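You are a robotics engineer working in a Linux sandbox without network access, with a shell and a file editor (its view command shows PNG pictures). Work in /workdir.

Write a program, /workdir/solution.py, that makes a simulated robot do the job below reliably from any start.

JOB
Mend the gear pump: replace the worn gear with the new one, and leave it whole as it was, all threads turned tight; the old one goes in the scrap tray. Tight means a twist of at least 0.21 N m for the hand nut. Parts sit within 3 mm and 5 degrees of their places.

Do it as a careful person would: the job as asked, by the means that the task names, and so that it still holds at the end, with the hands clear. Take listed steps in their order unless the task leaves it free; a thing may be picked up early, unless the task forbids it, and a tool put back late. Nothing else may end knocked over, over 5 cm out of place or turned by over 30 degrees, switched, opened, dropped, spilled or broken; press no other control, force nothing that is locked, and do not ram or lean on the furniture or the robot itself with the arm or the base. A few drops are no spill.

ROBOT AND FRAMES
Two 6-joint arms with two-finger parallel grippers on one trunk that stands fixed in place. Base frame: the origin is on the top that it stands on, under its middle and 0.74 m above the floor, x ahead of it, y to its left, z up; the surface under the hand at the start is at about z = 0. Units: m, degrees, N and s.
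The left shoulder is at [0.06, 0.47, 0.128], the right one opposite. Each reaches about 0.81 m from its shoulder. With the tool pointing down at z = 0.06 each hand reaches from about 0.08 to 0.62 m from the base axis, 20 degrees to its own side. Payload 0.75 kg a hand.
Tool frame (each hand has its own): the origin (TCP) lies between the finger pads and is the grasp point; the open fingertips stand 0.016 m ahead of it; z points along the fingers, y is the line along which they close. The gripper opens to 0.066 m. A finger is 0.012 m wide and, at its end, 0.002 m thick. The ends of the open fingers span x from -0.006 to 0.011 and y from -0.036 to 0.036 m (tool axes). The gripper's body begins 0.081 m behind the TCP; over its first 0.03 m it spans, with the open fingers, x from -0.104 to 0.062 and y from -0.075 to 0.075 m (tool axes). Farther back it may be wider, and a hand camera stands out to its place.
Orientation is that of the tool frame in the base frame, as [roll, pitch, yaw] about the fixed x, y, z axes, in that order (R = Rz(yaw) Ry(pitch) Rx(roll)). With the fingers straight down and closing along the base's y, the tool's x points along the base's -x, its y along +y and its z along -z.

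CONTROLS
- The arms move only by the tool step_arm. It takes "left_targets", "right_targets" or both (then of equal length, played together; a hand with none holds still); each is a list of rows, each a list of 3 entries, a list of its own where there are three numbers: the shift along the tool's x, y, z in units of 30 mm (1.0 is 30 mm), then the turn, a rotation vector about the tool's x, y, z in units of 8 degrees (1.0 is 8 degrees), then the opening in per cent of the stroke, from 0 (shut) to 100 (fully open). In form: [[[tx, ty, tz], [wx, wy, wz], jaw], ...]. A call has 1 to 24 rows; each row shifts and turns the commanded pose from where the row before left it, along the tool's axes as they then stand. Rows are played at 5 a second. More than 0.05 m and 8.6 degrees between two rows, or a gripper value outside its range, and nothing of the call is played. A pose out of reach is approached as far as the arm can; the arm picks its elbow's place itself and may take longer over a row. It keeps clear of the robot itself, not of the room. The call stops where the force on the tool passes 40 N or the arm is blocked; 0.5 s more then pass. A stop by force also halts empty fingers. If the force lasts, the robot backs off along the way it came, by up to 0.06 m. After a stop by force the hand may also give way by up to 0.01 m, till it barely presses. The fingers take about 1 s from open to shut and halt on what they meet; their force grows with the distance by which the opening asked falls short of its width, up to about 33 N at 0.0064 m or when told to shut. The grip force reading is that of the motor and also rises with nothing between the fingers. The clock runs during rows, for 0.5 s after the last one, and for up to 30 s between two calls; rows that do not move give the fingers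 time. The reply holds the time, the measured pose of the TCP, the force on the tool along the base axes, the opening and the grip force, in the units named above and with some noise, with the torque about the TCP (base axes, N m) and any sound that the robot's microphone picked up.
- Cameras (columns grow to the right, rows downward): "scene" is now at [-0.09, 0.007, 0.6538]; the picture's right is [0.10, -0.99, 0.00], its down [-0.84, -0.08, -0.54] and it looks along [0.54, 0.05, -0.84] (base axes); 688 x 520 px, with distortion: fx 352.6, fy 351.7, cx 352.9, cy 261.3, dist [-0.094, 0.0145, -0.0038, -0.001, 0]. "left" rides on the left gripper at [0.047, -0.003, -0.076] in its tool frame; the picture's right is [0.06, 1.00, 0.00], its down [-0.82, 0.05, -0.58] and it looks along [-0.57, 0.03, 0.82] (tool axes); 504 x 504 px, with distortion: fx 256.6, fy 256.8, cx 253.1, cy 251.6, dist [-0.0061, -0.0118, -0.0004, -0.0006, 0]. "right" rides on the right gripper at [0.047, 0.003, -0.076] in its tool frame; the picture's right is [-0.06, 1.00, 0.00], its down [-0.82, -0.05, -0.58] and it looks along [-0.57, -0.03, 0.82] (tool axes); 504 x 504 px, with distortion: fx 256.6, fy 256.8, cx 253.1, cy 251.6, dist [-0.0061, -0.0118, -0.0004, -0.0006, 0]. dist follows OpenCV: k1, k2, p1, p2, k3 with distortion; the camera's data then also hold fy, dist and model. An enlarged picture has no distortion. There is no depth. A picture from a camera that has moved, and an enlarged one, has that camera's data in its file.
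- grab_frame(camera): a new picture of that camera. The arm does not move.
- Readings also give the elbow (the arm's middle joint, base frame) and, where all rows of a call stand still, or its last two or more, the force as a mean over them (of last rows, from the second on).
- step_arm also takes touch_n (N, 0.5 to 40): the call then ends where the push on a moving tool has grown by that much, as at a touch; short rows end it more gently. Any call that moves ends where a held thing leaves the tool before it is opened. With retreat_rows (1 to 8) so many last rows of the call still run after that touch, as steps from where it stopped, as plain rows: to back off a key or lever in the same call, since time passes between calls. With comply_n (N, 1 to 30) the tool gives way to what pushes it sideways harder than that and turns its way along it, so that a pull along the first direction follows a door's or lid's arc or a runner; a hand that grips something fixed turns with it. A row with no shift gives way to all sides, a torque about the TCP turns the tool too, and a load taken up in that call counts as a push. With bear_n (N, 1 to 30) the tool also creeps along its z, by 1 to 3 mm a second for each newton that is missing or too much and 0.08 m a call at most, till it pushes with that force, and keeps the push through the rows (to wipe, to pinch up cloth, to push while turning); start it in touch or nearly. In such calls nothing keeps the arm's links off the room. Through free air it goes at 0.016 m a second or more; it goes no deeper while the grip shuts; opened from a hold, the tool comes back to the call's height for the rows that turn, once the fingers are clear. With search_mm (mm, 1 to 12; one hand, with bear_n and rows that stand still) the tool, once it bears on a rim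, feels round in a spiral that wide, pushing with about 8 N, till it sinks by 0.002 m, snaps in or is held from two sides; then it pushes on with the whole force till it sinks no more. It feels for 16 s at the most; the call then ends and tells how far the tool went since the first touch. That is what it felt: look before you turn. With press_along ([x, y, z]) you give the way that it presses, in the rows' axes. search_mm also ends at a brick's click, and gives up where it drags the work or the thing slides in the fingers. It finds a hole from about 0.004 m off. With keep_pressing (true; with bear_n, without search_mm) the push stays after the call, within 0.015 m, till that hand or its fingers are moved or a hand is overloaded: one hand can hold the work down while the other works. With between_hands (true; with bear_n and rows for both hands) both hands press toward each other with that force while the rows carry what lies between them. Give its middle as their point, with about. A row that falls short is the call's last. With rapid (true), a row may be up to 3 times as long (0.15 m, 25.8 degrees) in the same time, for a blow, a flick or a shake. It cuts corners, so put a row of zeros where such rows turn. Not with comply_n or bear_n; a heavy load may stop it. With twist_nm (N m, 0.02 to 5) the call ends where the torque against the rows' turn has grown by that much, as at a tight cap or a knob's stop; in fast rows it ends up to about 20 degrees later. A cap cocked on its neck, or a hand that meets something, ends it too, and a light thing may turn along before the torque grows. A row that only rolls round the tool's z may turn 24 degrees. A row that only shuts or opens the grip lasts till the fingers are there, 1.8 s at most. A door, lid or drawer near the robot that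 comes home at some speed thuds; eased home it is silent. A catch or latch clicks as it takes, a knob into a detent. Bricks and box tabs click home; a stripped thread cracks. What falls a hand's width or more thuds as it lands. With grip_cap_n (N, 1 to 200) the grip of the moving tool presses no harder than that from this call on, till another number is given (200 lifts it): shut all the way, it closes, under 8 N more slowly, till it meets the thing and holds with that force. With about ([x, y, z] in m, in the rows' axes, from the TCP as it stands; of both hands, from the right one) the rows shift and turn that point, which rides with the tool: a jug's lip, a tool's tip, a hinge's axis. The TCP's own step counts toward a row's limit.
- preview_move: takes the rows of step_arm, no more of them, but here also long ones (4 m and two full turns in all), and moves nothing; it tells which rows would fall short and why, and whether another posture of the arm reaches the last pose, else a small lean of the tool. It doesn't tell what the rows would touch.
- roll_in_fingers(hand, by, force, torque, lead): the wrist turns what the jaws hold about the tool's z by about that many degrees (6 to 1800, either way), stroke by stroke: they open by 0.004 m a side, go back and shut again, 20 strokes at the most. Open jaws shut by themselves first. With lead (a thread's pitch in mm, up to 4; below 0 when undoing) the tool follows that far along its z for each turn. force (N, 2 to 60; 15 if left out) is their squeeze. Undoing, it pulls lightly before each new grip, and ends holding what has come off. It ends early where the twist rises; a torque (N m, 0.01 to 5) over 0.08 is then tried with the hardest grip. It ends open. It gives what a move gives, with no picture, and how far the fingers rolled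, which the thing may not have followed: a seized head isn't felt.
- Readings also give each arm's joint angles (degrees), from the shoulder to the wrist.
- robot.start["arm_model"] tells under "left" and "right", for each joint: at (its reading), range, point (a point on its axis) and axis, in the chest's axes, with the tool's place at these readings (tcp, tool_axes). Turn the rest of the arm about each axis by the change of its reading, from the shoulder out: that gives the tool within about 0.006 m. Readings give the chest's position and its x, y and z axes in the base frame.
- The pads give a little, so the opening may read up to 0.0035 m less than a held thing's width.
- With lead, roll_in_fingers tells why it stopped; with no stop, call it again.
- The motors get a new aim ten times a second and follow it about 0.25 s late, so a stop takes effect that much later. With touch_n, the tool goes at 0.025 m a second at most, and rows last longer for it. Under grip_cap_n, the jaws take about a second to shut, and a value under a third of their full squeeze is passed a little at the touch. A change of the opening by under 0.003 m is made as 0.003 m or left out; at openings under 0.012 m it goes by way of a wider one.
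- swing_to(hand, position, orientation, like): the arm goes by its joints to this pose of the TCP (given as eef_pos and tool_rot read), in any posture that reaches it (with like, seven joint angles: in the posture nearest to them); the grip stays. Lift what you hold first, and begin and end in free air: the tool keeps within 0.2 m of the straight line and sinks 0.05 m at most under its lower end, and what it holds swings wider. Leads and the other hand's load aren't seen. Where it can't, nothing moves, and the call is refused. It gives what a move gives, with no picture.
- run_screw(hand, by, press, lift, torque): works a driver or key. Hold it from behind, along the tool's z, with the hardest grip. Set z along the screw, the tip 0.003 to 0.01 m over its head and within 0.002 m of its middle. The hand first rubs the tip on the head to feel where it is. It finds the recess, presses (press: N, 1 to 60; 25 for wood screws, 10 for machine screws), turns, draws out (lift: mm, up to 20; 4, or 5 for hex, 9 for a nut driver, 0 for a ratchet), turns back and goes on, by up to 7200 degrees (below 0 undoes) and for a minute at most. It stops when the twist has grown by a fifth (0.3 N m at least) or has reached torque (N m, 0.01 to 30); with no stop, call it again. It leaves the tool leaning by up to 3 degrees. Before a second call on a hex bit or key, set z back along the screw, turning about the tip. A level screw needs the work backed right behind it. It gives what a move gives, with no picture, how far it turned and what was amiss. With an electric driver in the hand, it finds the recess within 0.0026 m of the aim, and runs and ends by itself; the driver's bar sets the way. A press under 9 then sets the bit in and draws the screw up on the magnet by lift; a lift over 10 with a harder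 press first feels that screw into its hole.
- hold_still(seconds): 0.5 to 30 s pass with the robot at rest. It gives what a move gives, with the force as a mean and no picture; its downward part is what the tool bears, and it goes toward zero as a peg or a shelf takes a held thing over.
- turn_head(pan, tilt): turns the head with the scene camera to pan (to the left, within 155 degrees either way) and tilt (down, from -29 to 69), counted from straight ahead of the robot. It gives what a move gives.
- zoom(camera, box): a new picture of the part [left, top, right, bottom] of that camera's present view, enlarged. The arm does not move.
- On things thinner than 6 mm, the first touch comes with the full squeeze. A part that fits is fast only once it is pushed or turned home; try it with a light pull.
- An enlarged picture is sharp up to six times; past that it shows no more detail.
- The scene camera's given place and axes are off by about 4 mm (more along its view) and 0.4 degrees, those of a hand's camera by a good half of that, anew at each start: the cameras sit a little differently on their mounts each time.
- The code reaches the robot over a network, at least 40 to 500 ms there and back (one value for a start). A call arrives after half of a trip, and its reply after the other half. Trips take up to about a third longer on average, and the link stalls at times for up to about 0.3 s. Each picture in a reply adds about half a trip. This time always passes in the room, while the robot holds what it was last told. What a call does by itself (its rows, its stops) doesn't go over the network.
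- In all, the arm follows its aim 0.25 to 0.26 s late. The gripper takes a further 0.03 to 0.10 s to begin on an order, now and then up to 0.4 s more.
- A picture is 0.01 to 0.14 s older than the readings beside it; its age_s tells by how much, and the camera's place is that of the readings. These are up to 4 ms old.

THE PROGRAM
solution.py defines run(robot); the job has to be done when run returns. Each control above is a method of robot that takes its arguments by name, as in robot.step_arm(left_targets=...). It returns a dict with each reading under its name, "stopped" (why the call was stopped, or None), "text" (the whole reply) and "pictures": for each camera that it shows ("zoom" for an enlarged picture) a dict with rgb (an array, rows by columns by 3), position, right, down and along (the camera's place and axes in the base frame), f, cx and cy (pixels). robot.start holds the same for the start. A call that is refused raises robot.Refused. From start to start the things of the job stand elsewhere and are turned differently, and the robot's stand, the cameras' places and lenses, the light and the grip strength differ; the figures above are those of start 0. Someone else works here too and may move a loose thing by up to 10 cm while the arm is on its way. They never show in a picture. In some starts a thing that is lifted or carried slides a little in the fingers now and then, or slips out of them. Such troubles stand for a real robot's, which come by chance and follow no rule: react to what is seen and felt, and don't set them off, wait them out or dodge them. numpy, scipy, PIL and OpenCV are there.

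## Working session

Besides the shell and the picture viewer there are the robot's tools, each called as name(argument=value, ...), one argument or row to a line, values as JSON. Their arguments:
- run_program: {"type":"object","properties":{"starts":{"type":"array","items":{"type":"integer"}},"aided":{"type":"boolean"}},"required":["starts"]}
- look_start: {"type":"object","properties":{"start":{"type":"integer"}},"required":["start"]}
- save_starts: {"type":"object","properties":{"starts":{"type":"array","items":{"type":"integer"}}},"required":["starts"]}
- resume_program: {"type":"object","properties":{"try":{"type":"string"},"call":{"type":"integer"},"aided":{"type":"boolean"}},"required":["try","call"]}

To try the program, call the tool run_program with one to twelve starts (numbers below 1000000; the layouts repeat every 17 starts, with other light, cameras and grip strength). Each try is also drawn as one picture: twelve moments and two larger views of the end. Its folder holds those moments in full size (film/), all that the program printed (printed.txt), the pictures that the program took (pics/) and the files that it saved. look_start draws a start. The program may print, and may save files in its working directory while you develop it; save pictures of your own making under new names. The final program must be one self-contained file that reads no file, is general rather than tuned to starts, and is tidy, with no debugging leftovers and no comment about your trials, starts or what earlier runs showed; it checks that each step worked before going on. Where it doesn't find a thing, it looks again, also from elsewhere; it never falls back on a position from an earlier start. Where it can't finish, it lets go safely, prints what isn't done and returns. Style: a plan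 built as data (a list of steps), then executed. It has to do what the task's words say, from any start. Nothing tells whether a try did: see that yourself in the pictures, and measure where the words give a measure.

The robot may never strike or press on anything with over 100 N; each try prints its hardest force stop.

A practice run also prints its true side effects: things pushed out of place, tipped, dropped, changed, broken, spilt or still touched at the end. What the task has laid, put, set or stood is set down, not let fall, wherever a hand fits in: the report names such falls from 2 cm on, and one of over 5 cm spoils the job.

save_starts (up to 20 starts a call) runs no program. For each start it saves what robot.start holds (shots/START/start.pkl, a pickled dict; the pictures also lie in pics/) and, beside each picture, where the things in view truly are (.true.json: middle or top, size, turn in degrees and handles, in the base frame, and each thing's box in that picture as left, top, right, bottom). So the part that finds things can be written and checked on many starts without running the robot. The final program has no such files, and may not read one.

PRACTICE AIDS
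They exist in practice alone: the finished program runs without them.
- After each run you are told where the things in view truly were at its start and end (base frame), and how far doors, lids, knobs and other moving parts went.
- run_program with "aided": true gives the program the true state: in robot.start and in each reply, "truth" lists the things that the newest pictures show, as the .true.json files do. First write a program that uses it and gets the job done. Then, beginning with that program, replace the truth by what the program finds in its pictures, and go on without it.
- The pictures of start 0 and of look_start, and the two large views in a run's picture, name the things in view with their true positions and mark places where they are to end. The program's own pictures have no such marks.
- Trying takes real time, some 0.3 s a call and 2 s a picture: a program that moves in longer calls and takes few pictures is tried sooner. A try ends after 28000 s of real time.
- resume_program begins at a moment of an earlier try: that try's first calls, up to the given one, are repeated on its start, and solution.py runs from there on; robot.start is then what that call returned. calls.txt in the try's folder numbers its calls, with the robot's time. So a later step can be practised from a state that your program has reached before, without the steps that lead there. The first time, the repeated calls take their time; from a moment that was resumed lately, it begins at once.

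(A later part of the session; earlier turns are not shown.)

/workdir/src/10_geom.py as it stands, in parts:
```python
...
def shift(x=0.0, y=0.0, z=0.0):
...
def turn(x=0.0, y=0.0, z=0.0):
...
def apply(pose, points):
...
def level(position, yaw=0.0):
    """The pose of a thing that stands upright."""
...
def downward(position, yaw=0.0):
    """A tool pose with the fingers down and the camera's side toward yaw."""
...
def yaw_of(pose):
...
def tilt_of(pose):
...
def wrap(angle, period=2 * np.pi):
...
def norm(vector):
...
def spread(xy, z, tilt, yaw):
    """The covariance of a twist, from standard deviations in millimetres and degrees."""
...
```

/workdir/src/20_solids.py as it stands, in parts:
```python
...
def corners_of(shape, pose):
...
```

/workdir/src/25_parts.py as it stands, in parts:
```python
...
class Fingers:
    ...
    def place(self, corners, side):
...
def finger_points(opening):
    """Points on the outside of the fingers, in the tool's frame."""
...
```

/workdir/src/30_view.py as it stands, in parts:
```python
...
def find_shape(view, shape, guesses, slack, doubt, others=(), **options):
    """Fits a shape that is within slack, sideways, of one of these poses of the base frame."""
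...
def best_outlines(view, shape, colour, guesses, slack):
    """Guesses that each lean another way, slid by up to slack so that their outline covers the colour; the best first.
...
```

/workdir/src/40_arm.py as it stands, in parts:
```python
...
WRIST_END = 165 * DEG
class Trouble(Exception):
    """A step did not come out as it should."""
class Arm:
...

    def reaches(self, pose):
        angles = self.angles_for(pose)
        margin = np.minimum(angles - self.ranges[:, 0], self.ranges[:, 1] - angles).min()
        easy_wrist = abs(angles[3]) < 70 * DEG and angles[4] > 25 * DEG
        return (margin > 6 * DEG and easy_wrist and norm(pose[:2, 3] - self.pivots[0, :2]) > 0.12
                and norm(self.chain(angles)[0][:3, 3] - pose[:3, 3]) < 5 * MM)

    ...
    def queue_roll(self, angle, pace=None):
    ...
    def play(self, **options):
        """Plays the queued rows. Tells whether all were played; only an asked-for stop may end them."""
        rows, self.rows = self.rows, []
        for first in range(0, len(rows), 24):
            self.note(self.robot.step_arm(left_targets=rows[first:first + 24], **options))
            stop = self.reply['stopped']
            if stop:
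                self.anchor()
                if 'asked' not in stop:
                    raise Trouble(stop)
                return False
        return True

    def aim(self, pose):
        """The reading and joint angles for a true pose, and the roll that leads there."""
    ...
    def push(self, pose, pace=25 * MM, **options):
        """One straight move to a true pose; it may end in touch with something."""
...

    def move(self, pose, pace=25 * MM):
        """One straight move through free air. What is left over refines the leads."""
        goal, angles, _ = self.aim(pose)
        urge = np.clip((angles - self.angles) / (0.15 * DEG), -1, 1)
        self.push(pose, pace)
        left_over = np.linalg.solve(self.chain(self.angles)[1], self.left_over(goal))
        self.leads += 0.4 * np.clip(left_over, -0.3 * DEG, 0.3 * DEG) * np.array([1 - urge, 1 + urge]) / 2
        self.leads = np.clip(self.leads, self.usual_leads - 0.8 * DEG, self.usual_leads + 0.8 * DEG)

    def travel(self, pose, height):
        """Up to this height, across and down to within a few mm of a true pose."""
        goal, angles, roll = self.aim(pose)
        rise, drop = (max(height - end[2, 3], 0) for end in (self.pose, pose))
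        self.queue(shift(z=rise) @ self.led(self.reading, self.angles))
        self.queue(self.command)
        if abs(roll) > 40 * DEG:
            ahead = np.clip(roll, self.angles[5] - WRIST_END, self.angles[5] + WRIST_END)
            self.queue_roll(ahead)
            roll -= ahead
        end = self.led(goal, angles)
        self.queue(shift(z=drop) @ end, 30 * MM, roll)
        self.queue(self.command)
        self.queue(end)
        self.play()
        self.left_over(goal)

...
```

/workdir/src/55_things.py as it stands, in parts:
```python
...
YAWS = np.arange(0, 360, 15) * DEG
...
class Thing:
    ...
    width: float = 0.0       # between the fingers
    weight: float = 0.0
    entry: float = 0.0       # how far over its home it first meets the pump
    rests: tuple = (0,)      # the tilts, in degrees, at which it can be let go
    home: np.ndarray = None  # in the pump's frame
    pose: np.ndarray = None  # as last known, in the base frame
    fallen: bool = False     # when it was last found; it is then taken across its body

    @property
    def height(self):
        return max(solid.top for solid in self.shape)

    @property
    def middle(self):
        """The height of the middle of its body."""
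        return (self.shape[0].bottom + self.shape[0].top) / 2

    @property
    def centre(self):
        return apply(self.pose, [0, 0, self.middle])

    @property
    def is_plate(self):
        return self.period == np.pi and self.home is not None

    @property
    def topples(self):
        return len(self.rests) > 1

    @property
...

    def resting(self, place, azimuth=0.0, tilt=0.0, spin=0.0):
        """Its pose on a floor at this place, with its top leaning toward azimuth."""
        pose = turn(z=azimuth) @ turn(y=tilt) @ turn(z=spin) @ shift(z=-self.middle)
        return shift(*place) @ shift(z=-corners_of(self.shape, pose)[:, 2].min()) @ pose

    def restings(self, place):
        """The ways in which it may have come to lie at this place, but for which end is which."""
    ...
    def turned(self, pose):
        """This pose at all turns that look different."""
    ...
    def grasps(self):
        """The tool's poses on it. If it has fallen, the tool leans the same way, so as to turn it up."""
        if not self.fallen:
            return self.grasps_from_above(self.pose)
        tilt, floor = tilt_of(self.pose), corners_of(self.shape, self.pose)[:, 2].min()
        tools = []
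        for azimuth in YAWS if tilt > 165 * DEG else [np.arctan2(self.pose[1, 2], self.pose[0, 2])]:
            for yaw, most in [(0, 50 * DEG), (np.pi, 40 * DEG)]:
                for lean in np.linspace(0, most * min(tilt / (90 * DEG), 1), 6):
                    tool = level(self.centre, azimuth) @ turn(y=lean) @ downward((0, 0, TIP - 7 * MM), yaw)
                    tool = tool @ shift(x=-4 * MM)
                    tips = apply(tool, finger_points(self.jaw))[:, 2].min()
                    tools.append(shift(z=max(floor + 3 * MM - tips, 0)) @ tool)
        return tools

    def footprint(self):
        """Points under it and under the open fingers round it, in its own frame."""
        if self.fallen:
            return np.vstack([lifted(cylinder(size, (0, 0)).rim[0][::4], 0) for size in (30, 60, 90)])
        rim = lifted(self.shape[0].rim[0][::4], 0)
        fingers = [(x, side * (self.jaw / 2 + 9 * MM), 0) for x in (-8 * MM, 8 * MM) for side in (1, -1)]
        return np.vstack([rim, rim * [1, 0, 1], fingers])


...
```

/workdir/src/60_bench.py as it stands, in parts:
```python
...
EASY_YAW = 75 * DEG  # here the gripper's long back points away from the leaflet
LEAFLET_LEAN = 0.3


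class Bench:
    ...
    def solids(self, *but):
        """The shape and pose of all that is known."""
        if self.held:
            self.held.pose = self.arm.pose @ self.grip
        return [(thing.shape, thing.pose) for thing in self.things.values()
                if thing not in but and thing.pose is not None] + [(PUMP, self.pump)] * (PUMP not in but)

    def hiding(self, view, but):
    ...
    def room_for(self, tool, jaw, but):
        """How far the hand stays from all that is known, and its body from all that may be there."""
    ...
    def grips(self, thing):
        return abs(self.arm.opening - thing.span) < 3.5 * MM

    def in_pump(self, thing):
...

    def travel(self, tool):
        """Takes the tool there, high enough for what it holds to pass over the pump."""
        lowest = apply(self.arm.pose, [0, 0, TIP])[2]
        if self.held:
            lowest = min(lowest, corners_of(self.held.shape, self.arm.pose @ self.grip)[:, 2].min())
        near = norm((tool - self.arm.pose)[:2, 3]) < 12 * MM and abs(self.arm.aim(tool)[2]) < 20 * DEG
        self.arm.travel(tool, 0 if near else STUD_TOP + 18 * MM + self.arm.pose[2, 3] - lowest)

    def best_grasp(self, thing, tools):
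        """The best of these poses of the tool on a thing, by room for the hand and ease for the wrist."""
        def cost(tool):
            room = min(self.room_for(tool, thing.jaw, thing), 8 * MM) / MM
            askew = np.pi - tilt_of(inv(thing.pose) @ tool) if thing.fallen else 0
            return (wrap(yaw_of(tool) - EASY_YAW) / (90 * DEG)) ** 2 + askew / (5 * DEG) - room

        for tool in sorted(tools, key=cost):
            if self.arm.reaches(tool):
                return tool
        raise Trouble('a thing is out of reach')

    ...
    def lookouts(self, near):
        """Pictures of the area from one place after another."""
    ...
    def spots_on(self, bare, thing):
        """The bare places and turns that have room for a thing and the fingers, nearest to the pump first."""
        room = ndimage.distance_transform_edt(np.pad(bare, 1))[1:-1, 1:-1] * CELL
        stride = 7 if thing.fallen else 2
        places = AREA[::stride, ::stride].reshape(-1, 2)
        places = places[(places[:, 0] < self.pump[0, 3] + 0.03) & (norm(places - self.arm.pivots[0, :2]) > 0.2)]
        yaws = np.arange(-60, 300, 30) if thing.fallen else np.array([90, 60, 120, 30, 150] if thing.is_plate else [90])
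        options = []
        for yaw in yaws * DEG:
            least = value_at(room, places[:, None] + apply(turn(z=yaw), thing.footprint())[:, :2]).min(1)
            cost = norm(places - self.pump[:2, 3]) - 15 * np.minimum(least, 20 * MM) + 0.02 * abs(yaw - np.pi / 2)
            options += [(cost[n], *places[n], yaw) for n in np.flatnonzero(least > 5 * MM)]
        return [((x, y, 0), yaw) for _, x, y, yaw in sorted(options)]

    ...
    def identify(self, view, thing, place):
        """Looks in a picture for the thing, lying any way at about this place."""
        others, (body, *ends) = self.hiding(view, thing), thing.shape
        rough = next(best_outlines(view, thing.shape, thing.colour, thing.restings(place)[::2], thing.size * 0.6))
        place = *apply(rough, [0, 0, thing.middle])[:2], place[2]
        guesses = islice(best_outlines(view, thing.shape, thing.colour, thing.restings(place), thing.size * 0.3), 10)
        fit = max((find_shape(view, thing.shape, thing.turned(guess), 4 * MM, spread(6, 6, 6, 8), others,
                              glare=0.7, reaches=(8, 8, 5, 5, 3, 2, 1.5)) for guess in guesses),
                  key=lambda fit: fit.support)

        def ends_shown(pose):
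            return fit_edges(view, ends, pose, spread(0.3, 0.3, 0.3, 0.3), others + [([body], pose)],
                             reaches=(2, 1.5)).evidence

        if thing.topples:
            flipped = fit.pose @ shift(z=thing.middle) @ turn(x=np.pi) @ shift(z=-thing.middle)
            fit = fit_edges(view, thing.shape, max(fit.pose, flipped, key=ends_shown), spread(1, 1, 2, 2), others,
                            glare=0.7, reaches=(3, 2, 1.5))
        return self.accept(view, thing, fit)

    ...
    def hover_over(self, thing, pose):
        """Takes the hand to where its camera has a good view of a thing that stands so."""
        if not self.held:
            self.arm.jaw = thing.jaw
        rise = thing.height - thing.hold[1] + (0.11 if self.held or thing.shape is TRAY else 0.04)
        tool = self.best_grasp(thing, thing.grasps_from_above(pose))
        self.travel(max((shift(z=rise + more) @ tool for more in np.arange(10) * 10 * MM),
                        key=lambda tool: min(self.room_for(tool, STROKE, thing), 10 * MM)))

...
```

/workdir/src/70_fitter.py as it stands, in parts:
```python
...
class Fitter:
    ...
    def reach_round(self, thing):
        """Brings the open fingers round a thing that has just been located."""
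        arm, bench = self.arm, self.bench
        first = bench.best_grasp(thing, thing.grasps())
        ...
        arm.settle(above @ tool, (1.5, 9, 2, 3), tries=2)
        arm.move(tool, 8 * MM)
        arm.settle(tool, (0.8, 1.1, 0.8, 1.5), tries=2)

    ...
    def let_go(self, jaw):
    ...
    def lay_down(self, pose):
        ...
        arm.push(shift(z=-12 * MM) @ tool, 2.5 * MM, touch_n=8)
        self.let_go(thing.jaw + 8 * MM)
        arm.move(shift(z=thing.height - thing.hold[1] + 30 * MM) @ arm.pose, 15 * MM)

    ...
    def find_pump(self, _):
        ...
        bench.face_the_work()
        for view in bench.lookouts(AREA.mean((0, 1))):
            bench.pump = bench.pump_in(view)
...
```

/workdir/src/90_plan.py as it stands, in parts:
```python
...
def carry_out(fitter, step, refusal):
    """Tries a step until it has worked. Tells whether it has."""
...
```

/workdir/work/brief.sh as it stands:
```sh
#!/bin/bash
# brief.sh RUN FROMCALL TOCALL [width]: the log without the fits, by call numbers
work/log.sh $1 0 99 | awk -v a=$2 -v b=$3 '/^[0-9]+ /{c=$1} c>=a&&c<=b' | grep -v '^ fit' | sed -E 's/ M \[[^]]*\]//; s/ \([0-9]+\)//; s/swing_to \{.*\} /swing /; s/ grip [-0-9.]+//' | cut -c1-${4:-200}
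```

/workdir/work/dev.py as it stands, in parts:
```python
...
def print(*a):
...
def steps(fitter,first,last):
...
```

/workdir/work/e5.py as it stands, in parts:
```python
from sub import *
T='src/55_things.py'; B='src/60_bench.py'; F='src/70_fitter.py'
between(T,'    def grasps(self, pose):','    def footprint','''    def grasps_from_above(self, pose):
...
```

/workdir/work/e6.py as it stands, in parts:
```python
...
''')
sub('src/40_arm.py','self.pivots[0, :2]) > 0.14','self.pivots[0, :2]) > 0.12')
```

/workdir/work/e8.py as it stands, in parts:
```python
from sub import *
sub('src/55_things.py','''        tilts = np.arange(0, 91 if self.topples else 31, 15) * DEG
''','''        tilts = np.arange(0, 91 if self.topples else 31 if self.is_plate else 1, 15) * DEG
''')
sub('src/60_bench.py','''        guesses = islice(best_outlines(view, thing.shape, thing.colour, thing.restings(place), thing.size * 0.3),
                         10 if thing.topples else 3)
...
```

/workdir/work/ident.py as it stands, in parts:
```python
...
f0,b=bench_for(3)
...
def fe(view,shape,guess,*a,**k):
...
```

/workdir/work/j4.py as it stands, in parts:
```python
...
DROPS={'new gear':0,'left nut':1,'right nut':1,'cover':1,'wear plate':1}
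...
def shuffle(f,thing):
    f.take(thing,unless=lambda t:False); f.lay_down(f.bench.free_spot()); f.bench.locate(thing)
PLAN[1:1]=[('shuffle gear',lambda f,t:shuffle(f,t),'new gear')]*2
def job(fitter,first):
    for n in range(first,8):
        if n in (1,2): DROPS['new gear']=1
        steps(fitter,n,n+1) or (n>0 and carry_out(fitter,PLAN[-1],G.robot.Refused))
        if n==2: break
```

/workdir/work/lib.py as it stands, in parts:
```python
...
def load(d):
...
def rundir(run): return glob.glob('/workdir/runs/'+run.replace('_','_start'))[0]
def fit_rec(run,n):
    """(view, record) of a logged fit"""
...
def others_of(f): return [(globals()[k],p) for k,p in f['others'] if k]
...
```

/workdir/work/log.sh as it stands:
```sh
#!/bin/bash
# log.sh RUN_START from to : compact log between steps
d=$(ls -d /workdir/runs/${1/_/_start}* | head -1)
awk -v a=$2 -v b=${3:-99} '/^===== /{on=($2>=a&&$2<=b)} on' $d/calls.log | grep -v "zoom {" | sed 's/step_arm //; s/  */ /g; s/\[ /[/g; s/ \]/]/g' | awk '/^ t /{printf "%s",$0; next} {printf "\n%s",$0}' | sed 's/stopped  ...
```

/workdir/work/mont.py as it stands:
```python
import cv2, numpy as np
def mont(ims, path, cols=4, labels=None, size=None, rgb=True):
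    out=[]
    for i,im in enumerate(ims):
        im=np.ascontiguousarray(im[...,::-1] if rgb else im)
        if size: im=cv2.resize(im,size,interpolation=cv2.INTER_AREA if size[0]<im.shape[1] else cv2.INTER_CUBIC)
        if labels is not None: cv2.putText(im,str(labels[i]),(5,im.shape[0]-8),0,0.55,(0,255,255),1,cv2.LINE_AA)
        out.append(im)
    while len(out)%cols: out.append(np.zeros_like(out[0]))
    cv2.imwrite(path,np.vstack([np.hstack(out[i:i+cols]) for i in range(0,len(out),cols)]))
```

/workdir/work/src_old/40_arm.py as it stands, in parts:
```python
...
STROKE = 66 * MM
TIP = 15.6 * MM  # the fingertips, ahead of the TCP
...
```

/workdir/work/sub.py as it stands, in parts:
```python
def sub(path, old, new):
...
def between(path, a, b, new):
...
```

```bash
cd /workdir
cat > work/e9.py <<'E'
from sub import *
A='src/40_arm.py'; B='src/60_bench.py'; T='src/55_things.py'; F='src/70_fitter.py'
sub(A,'''            stop = self.reply['stopped']
''','''            stop = 'a pose is out of reach' if 'out of reach' in self.reply['text'] else self.reply['stopped']
''')
sub(A,'''        if abs(roll) > 40 * DEG:
            ahead = np.clip(roll, self.angles[5] - WRIST_END, self.angles[5] + WRIST_END)
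            self.queue_roll(ahead)
            roll -= ahead
''','''        spin = self.angles[5] - angles[5]
        if abs(spin) > 40 * DEG:
            self.queue_roll(spin)
            roll -= spin
''')
sub(A,'''    def move(self, pose, pace=25 * MM):
        """One straight move through free air. What is left over refines the leads."""
''','''    def move(self, pose, pace=25 * MM, **options):
        """One straight move through free air. What is left over refines the leads."""
''')
sub(A,'''        self.push(pose, pace)
        left_over''','''        if not self.push(pose, pace, **options):
            raise Trouble('the hand met something')
        left_over''')
between(B,'''    def travel(self, tool):''','''    def best_grasp''','''    def travel(self, tool):
        """Takes the tool there, with what it holds higher than the pump, and round any cramped place."""
        arm, here = self.arm, self.arm.pose
        spin = arm.angles[5] - arm.aim(tool)[1][5]
        if norm((tool - here)[:2, 3]) < 12 * MM and abs(spin) < 20 * DEG:
            return arm.travel(tool, 0)
        lowest = apply(here, [0, 0, TIP])[2]
        if self.held:
            lowest = min(lowest, corners_of(self.held.shape, here @ self.grip)[:, 2].min())
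        height = STUD_TOP + 18 * MM + here[2, 3] - lowest
        start, end = (shift(z=max(height - pose[2, 3], 0)) @ pose for pose in (here, tool))
        way = [pose for part in np.linspace(0.1, 0.9, 9)
               for pose in (start @ turn(z=spin * part), shift(*(start - end)[:3, 3] * part) @ end)]
        if min(self.room_for(pose, arm.opening, None) for pose in way) < 5 * MM:
            swing = arm.bearing(OPEN_AIR) - arm.bearing(here[:2, 3])
            arm.travel(downward((*OPEN_AIR, start[2, 3]), yaw_of(here) + swing), height)
        arm.travel(tool, height)

''')
sub(A,'''    def reaches(self, pose):''','''    def bearing(self, place):
        """The direction from the shoulder to a place."""
        return np.arctan2(*(place - self.pivots[0, :2])[::-1])

    def reaches(self, pose):''')
sub(B,'''LEAFLET_LEAN = 0.3
''','''OPEN_AIR = np.array([0.23, 0.27])  # here the hand can turn all round without meeting the robot
LEAFLET_LEAN = 0.3
''')
sub(B,'''        return [(thing.shape, thing.pose) for thing in self.things.values()
                if thing not in but and thing.pose is not None] + [(PUMP, self.pump)] * (PUMP not in but)
''','''        known = [(thing.shape, thing.pose) for thing in self.things.values() if thing not in but]
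        return [(shape, pose) for shape, pose in known + [(PUMP, self.pump)] * (PUMP not in but) if pose is not None]
''')
sub(B,'''        return abs(self.arm.opening - thing.span) < 3.5 * MM
''','''        return self.arm.holding if thing.fallen else abs(self.arm.opening - thing.width) < 3.5 * MM
''')
sub(B,'''            room = min(self.room_for(tool, thing.jaw, thing), 8 * MM) / MM
            askew = np.pi - tilt_of(inv(thing.pose) @ tool) if thing.fallen else 0
            return (wrap(yaw_of(tool) - EASY_YAW) / (90 * DEG)) ** 2 + askew / (5 * DEG) - room
''','''            room = min(self.room_for(tool, thing.jaw_at(tool), thing), 10 * MM) / MM
            axis = thing.pose[:3, 2] @ tool[:3, :3] if thing.fallen else [0, 0, -1]
            askew = np.arccos(np.clip(-axis[2], -1, 1)) / (5 * DEG) + 10 * abs(axis[1])
            return (wrap(yaw_of(tool) - EASY_YAW) / (90 * DEG)) ** 2 + askew - 3 * room
''')
sub(B,'''            cost = norm(places - self.pump[:2, 3]) - 15 * np.minimum(least, 20 * MM) + 0.02 * abs(yaw - np.pi / 2)
''','''            cost = distance - 15 * np.minimum(least, 20 * MM) + 0.02 * abs(yaw - np.pi / 2)
''')
sub(B,'''        options = []
''','''        distance = norm(places - self.pump[:2, 3]) + 2 * np.maximum(0.2 - norm(places), 0)
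        options = []
''')
between(B,'''        guesses = islice(best_outlines''','''        def ends_shown''','''        fits = []
        for guess in islice(best_outlines(view, thing.shape, thing.colour, thing.restings(place), thing.size * 0.3), 30):
            fits.append(find_shape(view, thing.shape, thing.turned(guess), 4 * MM, spread(6, 6, 6, 8), others,
                                   glare=0.7, reaches=(8, 8, 5, 5, 3, 2, 1.5)))
            if fits[-1].support > 0.85:
                break
        fit = max(fits, key=lambda fit: fit.support)

''')
between(T,'''    @property
    def span(self):''','''    def resting(''','''    @property
    def jaw(self):
        """The opening with which to reach round it."""
        if self.fallen:
            return 2 * self.shape[0].corner + 13 * MM
        return STROKE if self.is_plate else self.width + (14 if self.period else 7) * MM

    def jaw_at(self, tool):
        """The same for this pose of the tool, which matters once it has fallen."""
        if not self.fallen:
            return self.jaw
        return min(2 * np.abs(corners_of(self.shape, inv(tool) @ self.pose)[:, 1]).max() + 13 * MM, STROKE)

''')
between(T,'''        tilt, floor = tilt_of(self.pose)''','''    def footprint''','''        tilt, floor = tilt_of(self.pose), corners_of(self.shape, self.pose)[:, 2].min()
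        leans = [(yaw, lean * min(tilt / 90, DEG)) for yaw, most in [(0, 50), (np.pi, 40)]
                 for lean in range(10, most + 1, 10)]
        tools = []
        for azimuth in YAWS if tilt > 165 * DEG else [np.arctan2(self.pose[1, 2], self.pose[0, 2])]:
            for yaw, lean in leans + [(yaw, 0) for yaw in YAWS]:
                tool = level(self.centre, azimuth) @ turn(y=lean) @ downward((0, 0, TIP - 7 * MM), yaw) @ shift(x=-4 * MM)
                tips = apply(tool, finger_points(self.jaw))[:, 2].min()
                tools.append(shift(z=max(floor + 3 * MM - tips, 0)) @ tool)
        return tools

''')
sub(T,'''If it has fallen, the tool leans the same way, so as to turn it up."""''','''If it has fallen, some lean the same way, so as to turn it up."""''')
sub(F,'''        arm.jaw = thing.jaw
        if thing.fallen or''','''        arm.jaw = thing.jaw_at(first)
        if thing.fallen or''')
sub(F,'''        arm.move(tool, 8 * MM)
''','''        arm.move(tool, 5 * MM, touch_n=25)
''')
sub(F,'''        self.let_go(thing.jaw + 8 * MM)
''','''        self.let_go(max(thing.jaw + 8 * MM, arm.opening + 12 * MM))
''')
sub(F,'bench.lookouts(AREA.mean((0, 1)))','bench.lookouts(OPEN_AIR)')
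E
work/py work/e9.py; grep -n "span" src/*.py
cat > work/t33.py <<'E'
from ident import *
import sys,lib
N=[0]; _fs=lib.find_shape
def fs(*a,**k): N[0]+=1; return _fs(*a,**k)
lib.find_shape=fs
for run in sys.argv[1:]:
    seen=set()
    for f in pickle.load(open(rundir(run)+'/fits.pkl','rb')):
        if not f.get('place') or f['call'] in seen or f['place'][0]=='tray': continue
        seen.add(f['call']); name,place=f['place']
        t=min([t for t in f['truth'] if name.split()[-1] in t['name'] and (name in t['name'] or 'nut' in name or 'cover' in name)] or [None],key=lambda t:t and norm(np.array(t['centre'])-place))
        if not t or norm((np.array(t['centre'])-place)[:2])>.03: continue
        v,_=fit_rec(run,f['n']); b.pump=f['pump']; th=b.things[name]
        for x in b.things.values(): x.pose=None
        b.hiding=lambda view,but:others_of(f)
        N[0]=0; t0=time.time(); ok=b.identify(v,th,place); fit=fe.last
        print(run,f['call'],name,ok,'%.2f'%fit.support,'tilt %.0f true'%(tilt_of(v.pose@fit.pose)/DEG),t['tilt'],'guesses',N[0],'%.1fs'%(time.time()-t0))
E
work/py work/t33.py 021_3 021_4 021_6 021_7
```

```text
021_3 8 new gear True 0.90 tilt 0 true 0 guesses 4 2.7s
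021_3 31 new gear True 0.93 tilt 125 true 126 guesses 30 10.0s
021_3 51 new gear True 0.91 tilt 125 true 126 guesses 30 9.9s
021_3 74 new gear True 0.92 tilt 125 true 126 guesses 30 10.3s
021_3 95 new gear True 0.92 tilt 125 true 126 guesses 30 10.6s
021_3 115 new gear True 0.92 tilt 125 true 126 guesses 30 9.8s
021_3 135 new gear True 0.92 tilt 125 true 126 guesses 30 9.9s
021_3 155 new gear True 0.92 tilt 125 true 126 guesses 30 9.4s
021_4 8 new gear True 0.94 tilt 0 true 0 guesses 6 3.7s
021_4 31 new gear True 0.91 tilt 126 true 126 guesses 30 9.6s
021_4 51 new gear True 0.85 tilt 90 true 90 guesses 30 9.8s
021_4 68 new gear True 0.91 tilt 48 true 48 guesses 6 2.6s
021_4 122 new gear True 0.80 tilt 90 true 90 guesses 30 9.9s
021_6 8 new gear True 0.96 tilt 0 true 0 guesses 4 2.6s
021_6 31 new gear True 0.82 tilt 125 true 126 guesses 30 9.3s
021_6 43 new gear True 0.82 tilt 124 true 124 guesses 30 9.6s
021_6 60 new gear True 0.94 tilt 48 true 48 guesses 9 3.5s
021_6 73 new gear True 0.73 tilt 91 true 90 guesses 30 10.0s
021_6 81 new gear True 0.79 tilt 89 true 90 guesses 30 9.9s
021_6 98 new gear True 0.89 tilt 45 true 46 guesses 6 3.0s
021_7 8 new gear True 0.96 tilt 0 true 0 guesses 3 2.4s
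021_7 31 new gear True 0.89 tilt 46 true 47 guesses 1 1.3s
```

```bash
cd /workdir; sed -i 's/if fits\[-1\].support > 0.85:/if fits[-1].support > 0.75:/' src/60_bench.py
python3 - <<'E'
s=open('work/j4.py').read()
s=s[:s.index('PLAN[1:1]')]+'''PLAN[1:1]=[('shuffle gear',lambda f,t:shuffle(f,t),'new gear')]
DROPS['new gear']=1
def job(fitter,first):
    for n in range(first,7):
        if not steps(fitter,n,n+1):
            carry_out(fitter,PLAN[-1],G.robot.Refused)
            if n!=1: break
'''
open('work/j4.py','w').write(s)
E
./mk j4
```

```text
1864 solution.py
```

run_program(
  starts=[20,21,23,24],
  aided=true,
)

```text
start 20: the program ran to its end; ended at 450 s after 206 calls; force stops 0; side effects: none; picture: runs/023_start20/film.png
truly, at the start (base frame, m): new gear middle [0.355, 0.317, 0.025], turned 89.0 degrees; wear plate middle [0.26, 0.272, 0.052], turned -90.0 degrees; bearing plate middle [0.26, 0.272, 0.061], turned -90.0 degrees; pump cover middle [0.26, 0.272, 0.077], turned -90.0 degrees; hand nut middle [0.26, 0.318, 0.084], turned -90.0 degrees; hand nut middle [0.26, 0.226, 0.084], turned -90.0 degrees; scrap tray top [0.357, 0.085, 0.004], turned -101.0 degrees; stirrer gland middle [0.262, -0.669, 0.077], turned -90.0 degrees; stem thermometer middle [0.2, -0.669, 0.049], turned -90.0 degrees; leaflet middle [0.539, -0.308, 0.133], turned -90.0 degrees; leaflet middle [0.556, 0.274, 0.133], turned -93.0 degrees; scrap tray middle [0.357, 0.085, 0.018], turned -101.0 degrees
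truly, at the end (base frame, m): drive gear middle [0.26, 0.287, 0.04], turned -90.0 degrees; new gear middle [0.173, 0.3, 0.025], turned -89.0 degrees; wear plate middle [0.036, 0.267, 0.004], turned -76.0 degrees; bearing plate middle [0.224, 0.113, 0.005], turned -89.0 degrees; pump cover middle [0.144, 0.2, 0.011], turned -92.0 degrees; hand nut middle [0.195, 0.506, 0.009], turned -176.0 degrees; hand nut middle [0.276, 0.51, 0.009], turned -145.0 degrees; worn gear middle [0.26, 0.256, 0.04], turned -72.0 degrees; scrap tray top [0.357, 0.085, 0.004], turned -101.0 degrees; stirrer gland middle [0.262, -0.669, 0.077], turned -90.0 degrees; stem thermometer middle [0.2, -0.669, 0.049], turned -90.0 degrees; scrap tray middle [0.357, 0.085, 0.018], turned -101.0 degrees; centring ring middle [0.226, -0.052, 0.007], turned -90.0 degrees; leaflet middle [0.539, -0.308, 0.133], turned -90.0 degrees; centring ring middle [0.298, -0.052, 0.007], turned -90.0 degrees; hose nozzle middle [0.24, -0.122, 0.024], turned -90.0 degrees
step 0 find the pump ok call 11 t 16.3 real 41
   checkpoint 1 at call 12
  injected drop of new gear call 21
shuffle gear: the fingers hold nothing
step 1 shuffle gear ok call 67 t 127.5 real 256
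   checkpoint 2 at call 68
  injected drop of left nut call 99
take off the left nut: the fingers hold nothing
step 2 take off the left nut ok call 109 t 237.0 real 497
   checkpoint 3 at call 110
  injected drop of right nut call 141
take off the right nut: the fingers hold nothing
step 3 take off the right nut ok call 148 t 344.4 real 734
   checkpoint 4 at call 149
  injected drop of cover call 160
lift off the cover: the fingers hold nothing
step 4 lift off the cover ok call 166 t 377.8 real 812
   checkpoint 5 at call 167
step 5 lift off the bearing plate ok call 187 t 413.5 real 907
   checkpoint 6 at call 188
  injected drop of wear plate call 199
lift off the wear plate: the fingers hold nothing
step 6 lift off the wear plate ok call 205 t 447.0 real 974
   checkpoint 7 at call 206

start 21: the program ran to its end; ended at 570 s after 235 calls; force stops 0; side effects: none; picture: runs/023_start21/film.png
truly, at the start (base frame, m): new gear middle [0.326, 0.478, 0.025], turned 168.0 degrees; wear plate middle [0.26, 0.322, 0.052], turned -90.0 degrees; bearing plate middle [0.26, 0.322, 0.061], turned -90.0 degrees; pump cover middle [0.26, 0.322, 0.077], turned -90.0 degrees; hand nut middle [0.26, 0.368, 0.084], turned -90.0 degrees; hand nut middle [0.26, 0.276, 0.084], turned -90.0 degrees; scrap tray top [0.222, 0.119, 0.004], turned -58.0 degrees; stirrer gland middle [0.262, -0.619, 0.077], turned -90.0 degrees; stem thermometer middle [0.2, -0.619, 0.049], turned -90.0 degrees; leaflet middle [0.539, -0.258, 0.133], turned -90.0 degrees; head plate middle [0.152, -0.745, 0.022], turned 90.0 degrees; leaflet middle [0.564, 0.203, 0.133], turned -85.0 degrees
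truly, at the end (base frame, m): new gear middle [0.144, 0.192, 0.025], turned -90.0 degrees; wear plate middle [0.26, 0.322, 0.052], turned -90.0 degrees; bearing plate middle [0.26, 0.322, 0.061], turned -90.0 degrees; pump cover middle [0.26, 0.322, 0.077], turned -90.0 degrees; hand nut middle [0.183, 0.548, 0.009], turned -4.0 degrees; scrap tray top [0.222, 0.119, 0.004], turned -58.0 degrees; stirrer gland middle [0.262, -0.619, 0.077], turned -90.0 degrees; stem thermometer middle [0.2, -0.619, 0.049], turned -90.0 degrees; thermometer pocket middle [0.138, -0.619, 0.05], turned -90.0 degrees; paddle stirrer middle [0.475, -0.715, 0.09], turned -90.0 degrees; leaflet middle [0.539, -0.258, 0.133], turned -90.0 degrees; head plate middle [0.152, -0.745, 0.022], turned 90.0 degrees
step 0 find the pump ok call 11 t 11.6 real 32
   checkpoint 1 at call 12
  injected drop of new gear call 24
shuffle gear: the fingers hold nothing
step 1 shuffle gear ok call 90 t 143.9 real 299
   checkpoint 2 at call 91
  injected drop of left nut call 120
take off the left nut: the fingers hold nothing
step 2 take off the left nut ok call 130 t 246.3 real 538
   checkpoint 3 at call 131
  injected drop of right nut call 158
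take off the right nut: the fingers hold nothing
take off the right nut: a part is nowhere to be seen
take off the right nut: a part is nowhere to be seen
take off the right nut: a part is nowhere to be seen
step 3 take off the right nut FAILED call 232 t 556.6 real 1200

start 23: the program ran to its end; ended at 604 s after 170 calls; force stops 0; side effects: none; picture: runs/023_start23/film.png
truly, at the start (base frame, m): new gear middle [0.346, 0.195, 0.025], turned -98.0 degrees; wear plate middle [0.26, 0.272, 0.052], turned -90.0 degrees; bearing plate middle [0.26, 0.272, 0.061], turned -90.0 degrees; pump cover middle [0.26, 0.272, 0.077], turned -90.0 degrees; hand nut middle [0.26, 0.318, 0.084], turned -90.0 degrees; hand nut middle [0.26, 0.226, 0.084], turned -90.0 degrees; scrap tray top [0.217, 0.099, 0.004], turned -107.0 degrees; stirrer gland middle [0.262, -0.669, 0.077], turned -90.0 degrees; stem thermometer middle [0.2, -0.669, 0.049], turned -90.0 degrees; leaflet middle [0.496, 0.29, 0.133], turned -91.0 degrees; leaflet middle [0.539, -0.308, 0.133], turned -90.0 degrees; scrap tray middle [0.217, 0.099, 0.018], turned -107.0 degrees
truly, at the end (base frame, m): 
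step 0 find the pump ok call 11 t 13.8 real 35
   checkpoint 1 at call 12
  injected drop of new gear call 22
shuffle gear: the fingers hold nothing
shuffle gear: a pose is out of reach
shuffle gear: a pose is out of reach
shuffle gear: a pose is out of reach
step 1 shuffle gear FAILED call 57 t 110.9 real 194
  injected drop of left nut call 87
take off the left nut: the fingers hold nothing
take off the left nut: a part is nowhere to be seen
take off the left nut: a part is nowhere to be seen
take off the left nut: a part is nowhere to be seen
step 2 take off the left nut FAILED call 167 t 597.6 real 1224

start 24: the program ran to its end; ended at 433 s after 223 calls; force stops 0; side effects: none; picture: runs/023_start24/film.png
truly, at the start (base frame, m): new gear middle [0.187, 0.378, 0.025], turned -165.0 degrees; wear plate middle [0.26, 0.272, 0.052], turned -90.0 degrees; bearing plate middle [0.26, 0.272, 0.061], turned -90.0 degrees; pump cover middle [0.26, 0.272, 0.077], turned -90.0 degrees; hand nut middle [0.26, 0.318, 0.084], turned -90.0 degrees; hand nut middle [0.26, 0.226, 0.084], turned -90.0 degrees; scrap tray top [0.155, 0.102, 0.004], turned -121.0 degrees; stirrer gland middle [0.262, -0.669, 0.077], turned -90.0 degrees; stem thermometer middle [0.2, -0.669, 0.049], turned -90.0 degrees; leaflet middle [0.539, -0.308, 0.133], turned -90.0 degrees; leaflet middle [0.578, 0.197, 0.133], turned -78.0 degrees; scrap tray middle [0.155, 0.102, 0.018], turned -121.0 degrees; paddle stirrer middle [0.475, -0.765, 0.09], turned -90.0 degrees
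truly, at the end (base frame, m): 
step 0 find the pump ok call 11 t 10.0 real 28
   checkpoint 1 at call 12
  injected drop of new gear call 21
shuffle gear: the fingers hold nothing
step 1 shuffle gear ok call 90 t 155.9 real 320
   checkpoint 2 at call 91
  injected drop of left nut call 120
take off the left nut: the fingers hold nothing
step 2 take off the left nut ok call 129 t 250.1 real 545
   checkpoint 3 at call 130
  injected drop of right nut call 157
take off the right nut: the fingers hold nothing
step 3 take off the right nut ok call 163 t 342.9 real 755
   checkpoint 4 at call 164
  injected drop of cover call 176
lift off the cover: the fingers hold nothing
step 4 lift off the cover ok call 182 t 370.3 real 823
   checkpoint 5 at call 183
step 5 lift off the bearing plate ok call 203 t 400.0 real 896
   checkpoint 6 at call 204
  injected drop of wear plate call 216
lift off the wear plate: the fingers hold nothing
step 6 lift off the wear plate ok call 222 t 430.4 real 963
   checkpoint 7 at call 223
```

```bash
cd /workdir; for r in 023_20 023_24; do echo $r; work/log.sh $r 2 6 | grep -A60 "hold nothing" | grep -E "PRINT [lt]|recognise.*True" -A1 | grep -E "PRINT|recog|TRUE" | cut -c1-120 | head -14; done;  echo; work/brief.sh 023_23 24 57 150 | grep -vE "> (trav|recov|let_go|take|locate)" | head -40;  work/brief.sh 023_23 87 110 150 | grep -E "^8[789]|TRUE|recog|ident" | head; work/brief.sh 023_21 158 180 150 | grep -E "^1(59|60)|TRUE|recog|ident" | head -20
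```

```text
023_20
PRINT take off the left nut: the fingers hold nothing
 recognise left nut True sup 0.97 tilt 3 centre [235.15 67.08 9.45]
 TRUE hand nut [234. 65. 9.] yaw -266.0 tilt 0 [0.0, 0.017]
 recognise right nut True sup 0.94 tilt 2 centre [-45.57 0.03 84.28]
 TRUE hand nut [234. 65. 9.] yaw -266.0 tilt 0 [0.0, 0.017]
 recognise right nut True sup 0.91 tilt 1 centre [-45.7 -0.04 84.11]
 TRUE hand nut [234. 65. 9.] yaw -266.0 tilt 0 [0.0, 0.017]
PRINT take off the right nut: the fingers hold nothing
 recognise right nut True sup 0.92 tilt 0 centre [240.16 -13.26 10.7]
 TRUE hand nut [234. 65. 9.] yaw -266.0 tilt 0 [0.0, 0.017]
 recognise cover True sup 1.00 tilt 0 centre [-0.09 -0. 76.76]
 TRUE pump cover [0. -0. 77.] yaw -180.0 tilt 0 [0.066, 0.087]
 recognise cover True sup 1.00 tilt 0 centre [0.03 0.05 76.68]
 TRUE pump cover [0. -0. 77.] yaw -180.0 tilt 0 [0.066, 0.087]
023_24
PRINT take off the left nut: the fingers hold nothing
 recognise left nut True sup 0.79 tilt 178 centre [-127.56 21.34 10.06]
 TRUE hand nut [45. -1. 117.] yaw -38.0 tilt 0 [0.108, 0.125]
 recognise right nut True sup 0.92 tilt 1 centre [-45.95 0.12 83.88]
 TRUE hand nut [45. -1. 117.] yaw -38.0 tilt 0 [0.108, 0.125]
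 recognise right nut True sup 0.95 tilt 2 centre [-45.73 -0.08 83.98]
 TRUE hand nut [45. -1. 117.] yaw -38.0 tilt 0 [0.108, 0.125]
PRINT take off the right nut: the fingers hold nothing
 recognise right nut True sup 0.95 tilt 2 centre [109.17 17.13 8.7]
 TRUE hand nut [45. -1. 117.] yaw -38.0 tilt 0 [0.108, 0.125]
 recognise cover True sup 1.00 tilt 0 centre [-0.05 -0.01 76.86]
 TRUE pump cover [0. -0. 77.] yaw -180.0 tilt 0 [0.066, 0.087]
 recognise cover True sup 1.00 tilt 0 centre [-0.05 -0. 76.77]
 TRUE pump cover [0. -0. 77.] yaw -180.0 tilt 0 [0.066, 0.087]

24 rows 2 d [0. 0. 0.] w [0. 0. 0.] jaw 0.0 t 41.9 F [-2.5 -1.4 2.] open 0.0 q5 -107.5 tip [241.94 10.71 64.72] yaw -11.3 tilt [0.38 -0.7]
 > measure_grip
PRINT shuffle gear: the fingers hold nothing
25 rows 3 d [0.2 0.89 -2.52] w [-0.98 0.38 0.04] jaw 26.0 t 43.8 F [9.9 2. 1.3] open 25.9 q5 -107.6 tip [241.62 10.91 64.52] yaw -11.4 tilt [0.28 -0.7
26 rows 5 d [0.87 2.22 -55.17] w [-0.87 0.21 -0.04] jaw 26.0 t 45.7 F [1.6 0.8 -9.5] open 25.9 q5 -107.3 tip [239.91 12.35 114.21] yaw -11.4 tilt [0.4
27 rows 5 d [0.12 -1.01 29.73] w [1.55 -0.62 4.07] jaw 26.0 t 47.7 F [1. -2.1 7.8] open 25.9 q5 -111.9 tip [242.42 9.02 94.54] yaw -15.5 tilt [0.37 -1
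 recognise new gear False sup 0.12 tilt 1 centre [227.22 6.36 26.13]
 TRUE new gear [284. 31. 18.] yaw 12.0 tilt 126 [-0.015, 0.051]
 > search
 > inspect
30 rows 6 d [34.99 -24.53 -0.05] w [0.2 0.31 -14.96] jaw 26.0 t 51.6 F [1.1 -1.1 6.7] open 25.9 q5 -109.1 tip [278.74 30.25 95.25] yaw -0.6 tilt [0.52
 > identify [278.41 38.46 0.] first fit 17
 recognise new gear True sup 0.91 tilt 126 centre [280.44 40.87 19.99]
 TRUE new gear [284. 31. 18.] yaw 12.0 tilt 126 [-0.015, 0.051]
 > reach_round
32 rows 12 d [16.13 -9.65 12.4] w [-8.78 -36.79 -45.1] jaw 48.4 t 57.6 F [2.5 0.8 4.4] open 48.0 q5 -123.3 tip [278.28 33.31 81.05] yaw 43.4 tilt [-24
33 rows 3 d [20.92 0.96 26.68] w [0.43 -0.38 -0.7] jaw 48.4 t 59.2 F [0.6 2.5 8.6] open 48.0 q5 -128.8 tip [276.65 34.56 48.53] yaw 44.7 tilt [-25.69 
 recognise new gear True sup 0.83 tilt 125 centre [279.22 41.38 19.11]
 TRUE new gear [284. 31. 18.] yaw 12.0 tilt 126 [-0.015, 0.051]
35 rows 1 d [-3.64 -1.5 -1.72] w [-0.84 0.15 1.02] jaw 48.4 t 61.4 F [5.9 10.9 -5.1] open 48.0 q5 -129.4 tip [273.84 34.76 47.79] yaw 44.5 tilt [-26.0
36 {'touch_n': 25} rows 8 d [22.11 1.27 27.26] w [1.09 -0.34 -1.01] jaw 48.4 t 63.7 F [-0.6 3. 8.2] open 48.0 q5 -134.3 tip [273.13 33.62 25.54] yaw 4
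37 swing t 64.9 F [0. 2. -2.
PRINT shuffle gear: a pose is out of reach
38 rows 3 d [-0.06 -0.28 0.35] w [0.07 -0.02 -0.15] jaw 54.0 t 66.6 F [0.4 2.4 -4.3] open 54.1 q5 -133.8 tip [272.69 34.04 25.22] yaw 45.0 tilt [-26.2
39 rows 8 d [-60.06 -7.17 -76.7] w [-0.57 0.82 0.25] jaw 54.0 t 69.2 F [1.4 0.4 -9.5] open 54.1 q5 -116.2 tip [272.57 34.74 117.54] yaw 45.0 tilt [-25
 > inspect
40 rows 16 d [-3.74 -4.2 29.02] w [-21.3 30.49 -0.59] jaw 48.4 t 73.4 F [0.3 -0.4 7.6] open 48.0 q5 -64.0 tip [275.46 36.09 94.18] yaw 44.8 tilt [0.1 
 > identify [281.37 38.51 0.] first fit 24
 recognise new gear True sup 0.87 tilt 126 centre [280.57 41.28 19.94]
 TRUE new gear [284. 31. 18.] yaw 12.0 tilt 126 [-0.015, 0.051]
 > reach_round
42 rows 17 d [31.53 -1.02 5.42] w [-12.87 -35.7 0.31] jaw 48.4 t 80.7 F [1.6 1.5 7.] open 48.0 q5 -123.3 tip [275.57 34.22 82.] yaw 43.2 tilt [-25.49 
43 rows 3 d [20.83 0.69 26.99] w [0.53 -0.49 -0.75] jaw 48.4 t 82.2 F [0.2 1.6 7.] open 48.0 q5 -129.3 tip [275.59 36.02 49.87] yaw 44.3 tilt [-26. -2
 recognise new gear True sup 0.87 tilt 125 centre [279.15 41.35 18.83]
 TRUE new gear [284. 31. 18.] yaw 12.0 tilt 126 [-0.015, 0.051]
45 rows 1 d [-2.66 0.02 -0.71] w [-1.24 0.37 0.36] jaw 48.4 t 84.3 F [3. 12.9 -4.2] open 48.0 q5 -129.3 tip [273.26 35.13 46.97] yaw 44.8 tilt [-25.93
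46 {'touch_n': 25} rows 8 d [21.23 1.04 26.42] w [1.12 -0.46 -0.64] jaw 48.4 t 86.7 F [-0.9 3.1 8.2] open 48.0 q5 -134.0 tip [271.43 34.33 25.7] yaw 4
47 swing t 87.9 F [0.4 2.4
PRINT shuffle gear: a pose is out of reach
48 rows 3 d [0.44 -0.5 0.48] w [0.21 0.07 -0.24] jaw 54.0 t 89.4 F [-0.2 1.9 -6.8] open 54.1 q5 -133.4 tip [270.78 35.09 24.98] yaw 45.5 tilt [-26.23 
88 rows 24 d [192.52 -29.73 64.78] w [0.41 0.49 210.41] jaw 36.2 t 208.0 F [0.4 0.9 7.4] open 36.2 q5 -93.8 tip [244.86 -31.52 65.62] yaw -0.3 tilt [0
89 rows 1 d [-0.31 -0.4 21.08] w [0. 0. 0.] jaw 36.2 t 209.1 F [1. 1.3 7.6] open 36.2 q5 -93.6 tip [244.91 -32.5 44.06] yaw -0.1 tilt [0.52 -1.]
 recognise left nut False sup 0.13 tilt 0 centre [231.08 -7.55 9.68]
 TRUE hand nut [47. -0. 114.] yaw -42.0 tilt 1 [0.105, 0.123]
 TRUE hand nut [-46. -0. 84.] yaw -180.0 tilt 0 [0.075, 0.092]
 > identify [343.72 -70.01 0.] first fit 45
 recognise left nut False sup 0.14 tilt 56 centre [357.59 -85.99 9.27]
 TRUE hand nut [47. -0. 114.] yaw -42.0 tilt 1 [0.105, 0.123]
 TRUE hand nut [-46. -0. 84.] yaw -180.0 tilt 0 [0.075, 0.092]
 > identify [343.47 -108.92 0.] first fit 78
159 rows 24 d [229.19 -161.52 2.71] w [1.64 1.42 206.23] jaw 0.0 t 335.3 F [-8.2 -5.3 -5.] open 28.6 q5 -112.2 tip [241.5 1.64 123.39] yaw 0.2 tilt [0
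160 rows 5 d [-3.09 -2.59 84.21] w [0. 0. 0.] jaw 36.6 t 337.2 F [1.2 2. 6.7] open 36.5 q5 -111.5 tip [245.77 -3.5 44.5] yaw 0.9 tilt [0.78 -0.65]
 recognise right nut False sup 0.09 tilt 0 centre [230.07 -6.82 7.61]
 TRUE hand nut [226. 77. 9.] yaw -94.0 tilt 180 [0.0, 0.017]
 TRUE hand nut [252. 138. 9.] yaw -161.0 tilt 0 [0.0, 0.017]
 > identify [220.12 86.7 19.56] first fit 63
 recognise right nut False sup 0.43 tilt 86 centre [220.73 87.07 29.54]
 TRUE hand nut [226. 77. 9.] yaw -94.0 tilt 180 [0.0, 0.017]
 TRUE hand nut [252. 138. 9.] yaw -161.0 tilt 0 [0.0, 0.017]
 > identify [209.35 84. 19.56] first fit 96
 recognise right nut False sup 0.45 tilt 48 centre [218.6 86.47 26.05]
 TRUE hand nut [226. 77. 9.] yaw -94.0 tilt 180 [0.0, 0.017]
 TRUE hand nut [252. 138. 9.] yaw -161.0 tilt 0 [0.0, 0.017]
 > identify [174.99 -6.11 0.] first fit 129
 recognise right nut False sup 0.34 tilt 94 centre [164.59 -5.68 16.22]
 TRUE hand nut [226. 77. 9.] yaw -94.0 tilt 180 [0.0, 0.017]
 TRUE hand nut [252. 138. 9.] yaw -161.0 tilt 0 [0.0, 0.017]
 > identify [147.73 -6.02 0.] first fit 162
 recognise right nut False sup 0.41 tilt 82 centre [145.34 -10.62 16.11]
 TRUE hand nut [226. 77. 9.] yaw -94.0 tilt 180 [0.0, 0.017]
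```

```bash
cd /workdir; cat > work/t34.py <<'E'
from lib import *
ims=[];L=[]
for d in ('023_start21','023_start23'):
    fs=sorted(glob.glob('runs/%s/film/*'%d)); ims.append(cv2.imread(fs[-3])[...,::-1]); L.append(d+' '+fs[-3].split('/')[-1])
mont(ims,'work/a.png',2,L,(800,600))
E
work/py work/t34.py; ls runs/023_start21/film | tail -5
```

```text
07_205s.png
08_261s.png
09_369s.png
10_472s.png
11_570s.png
```

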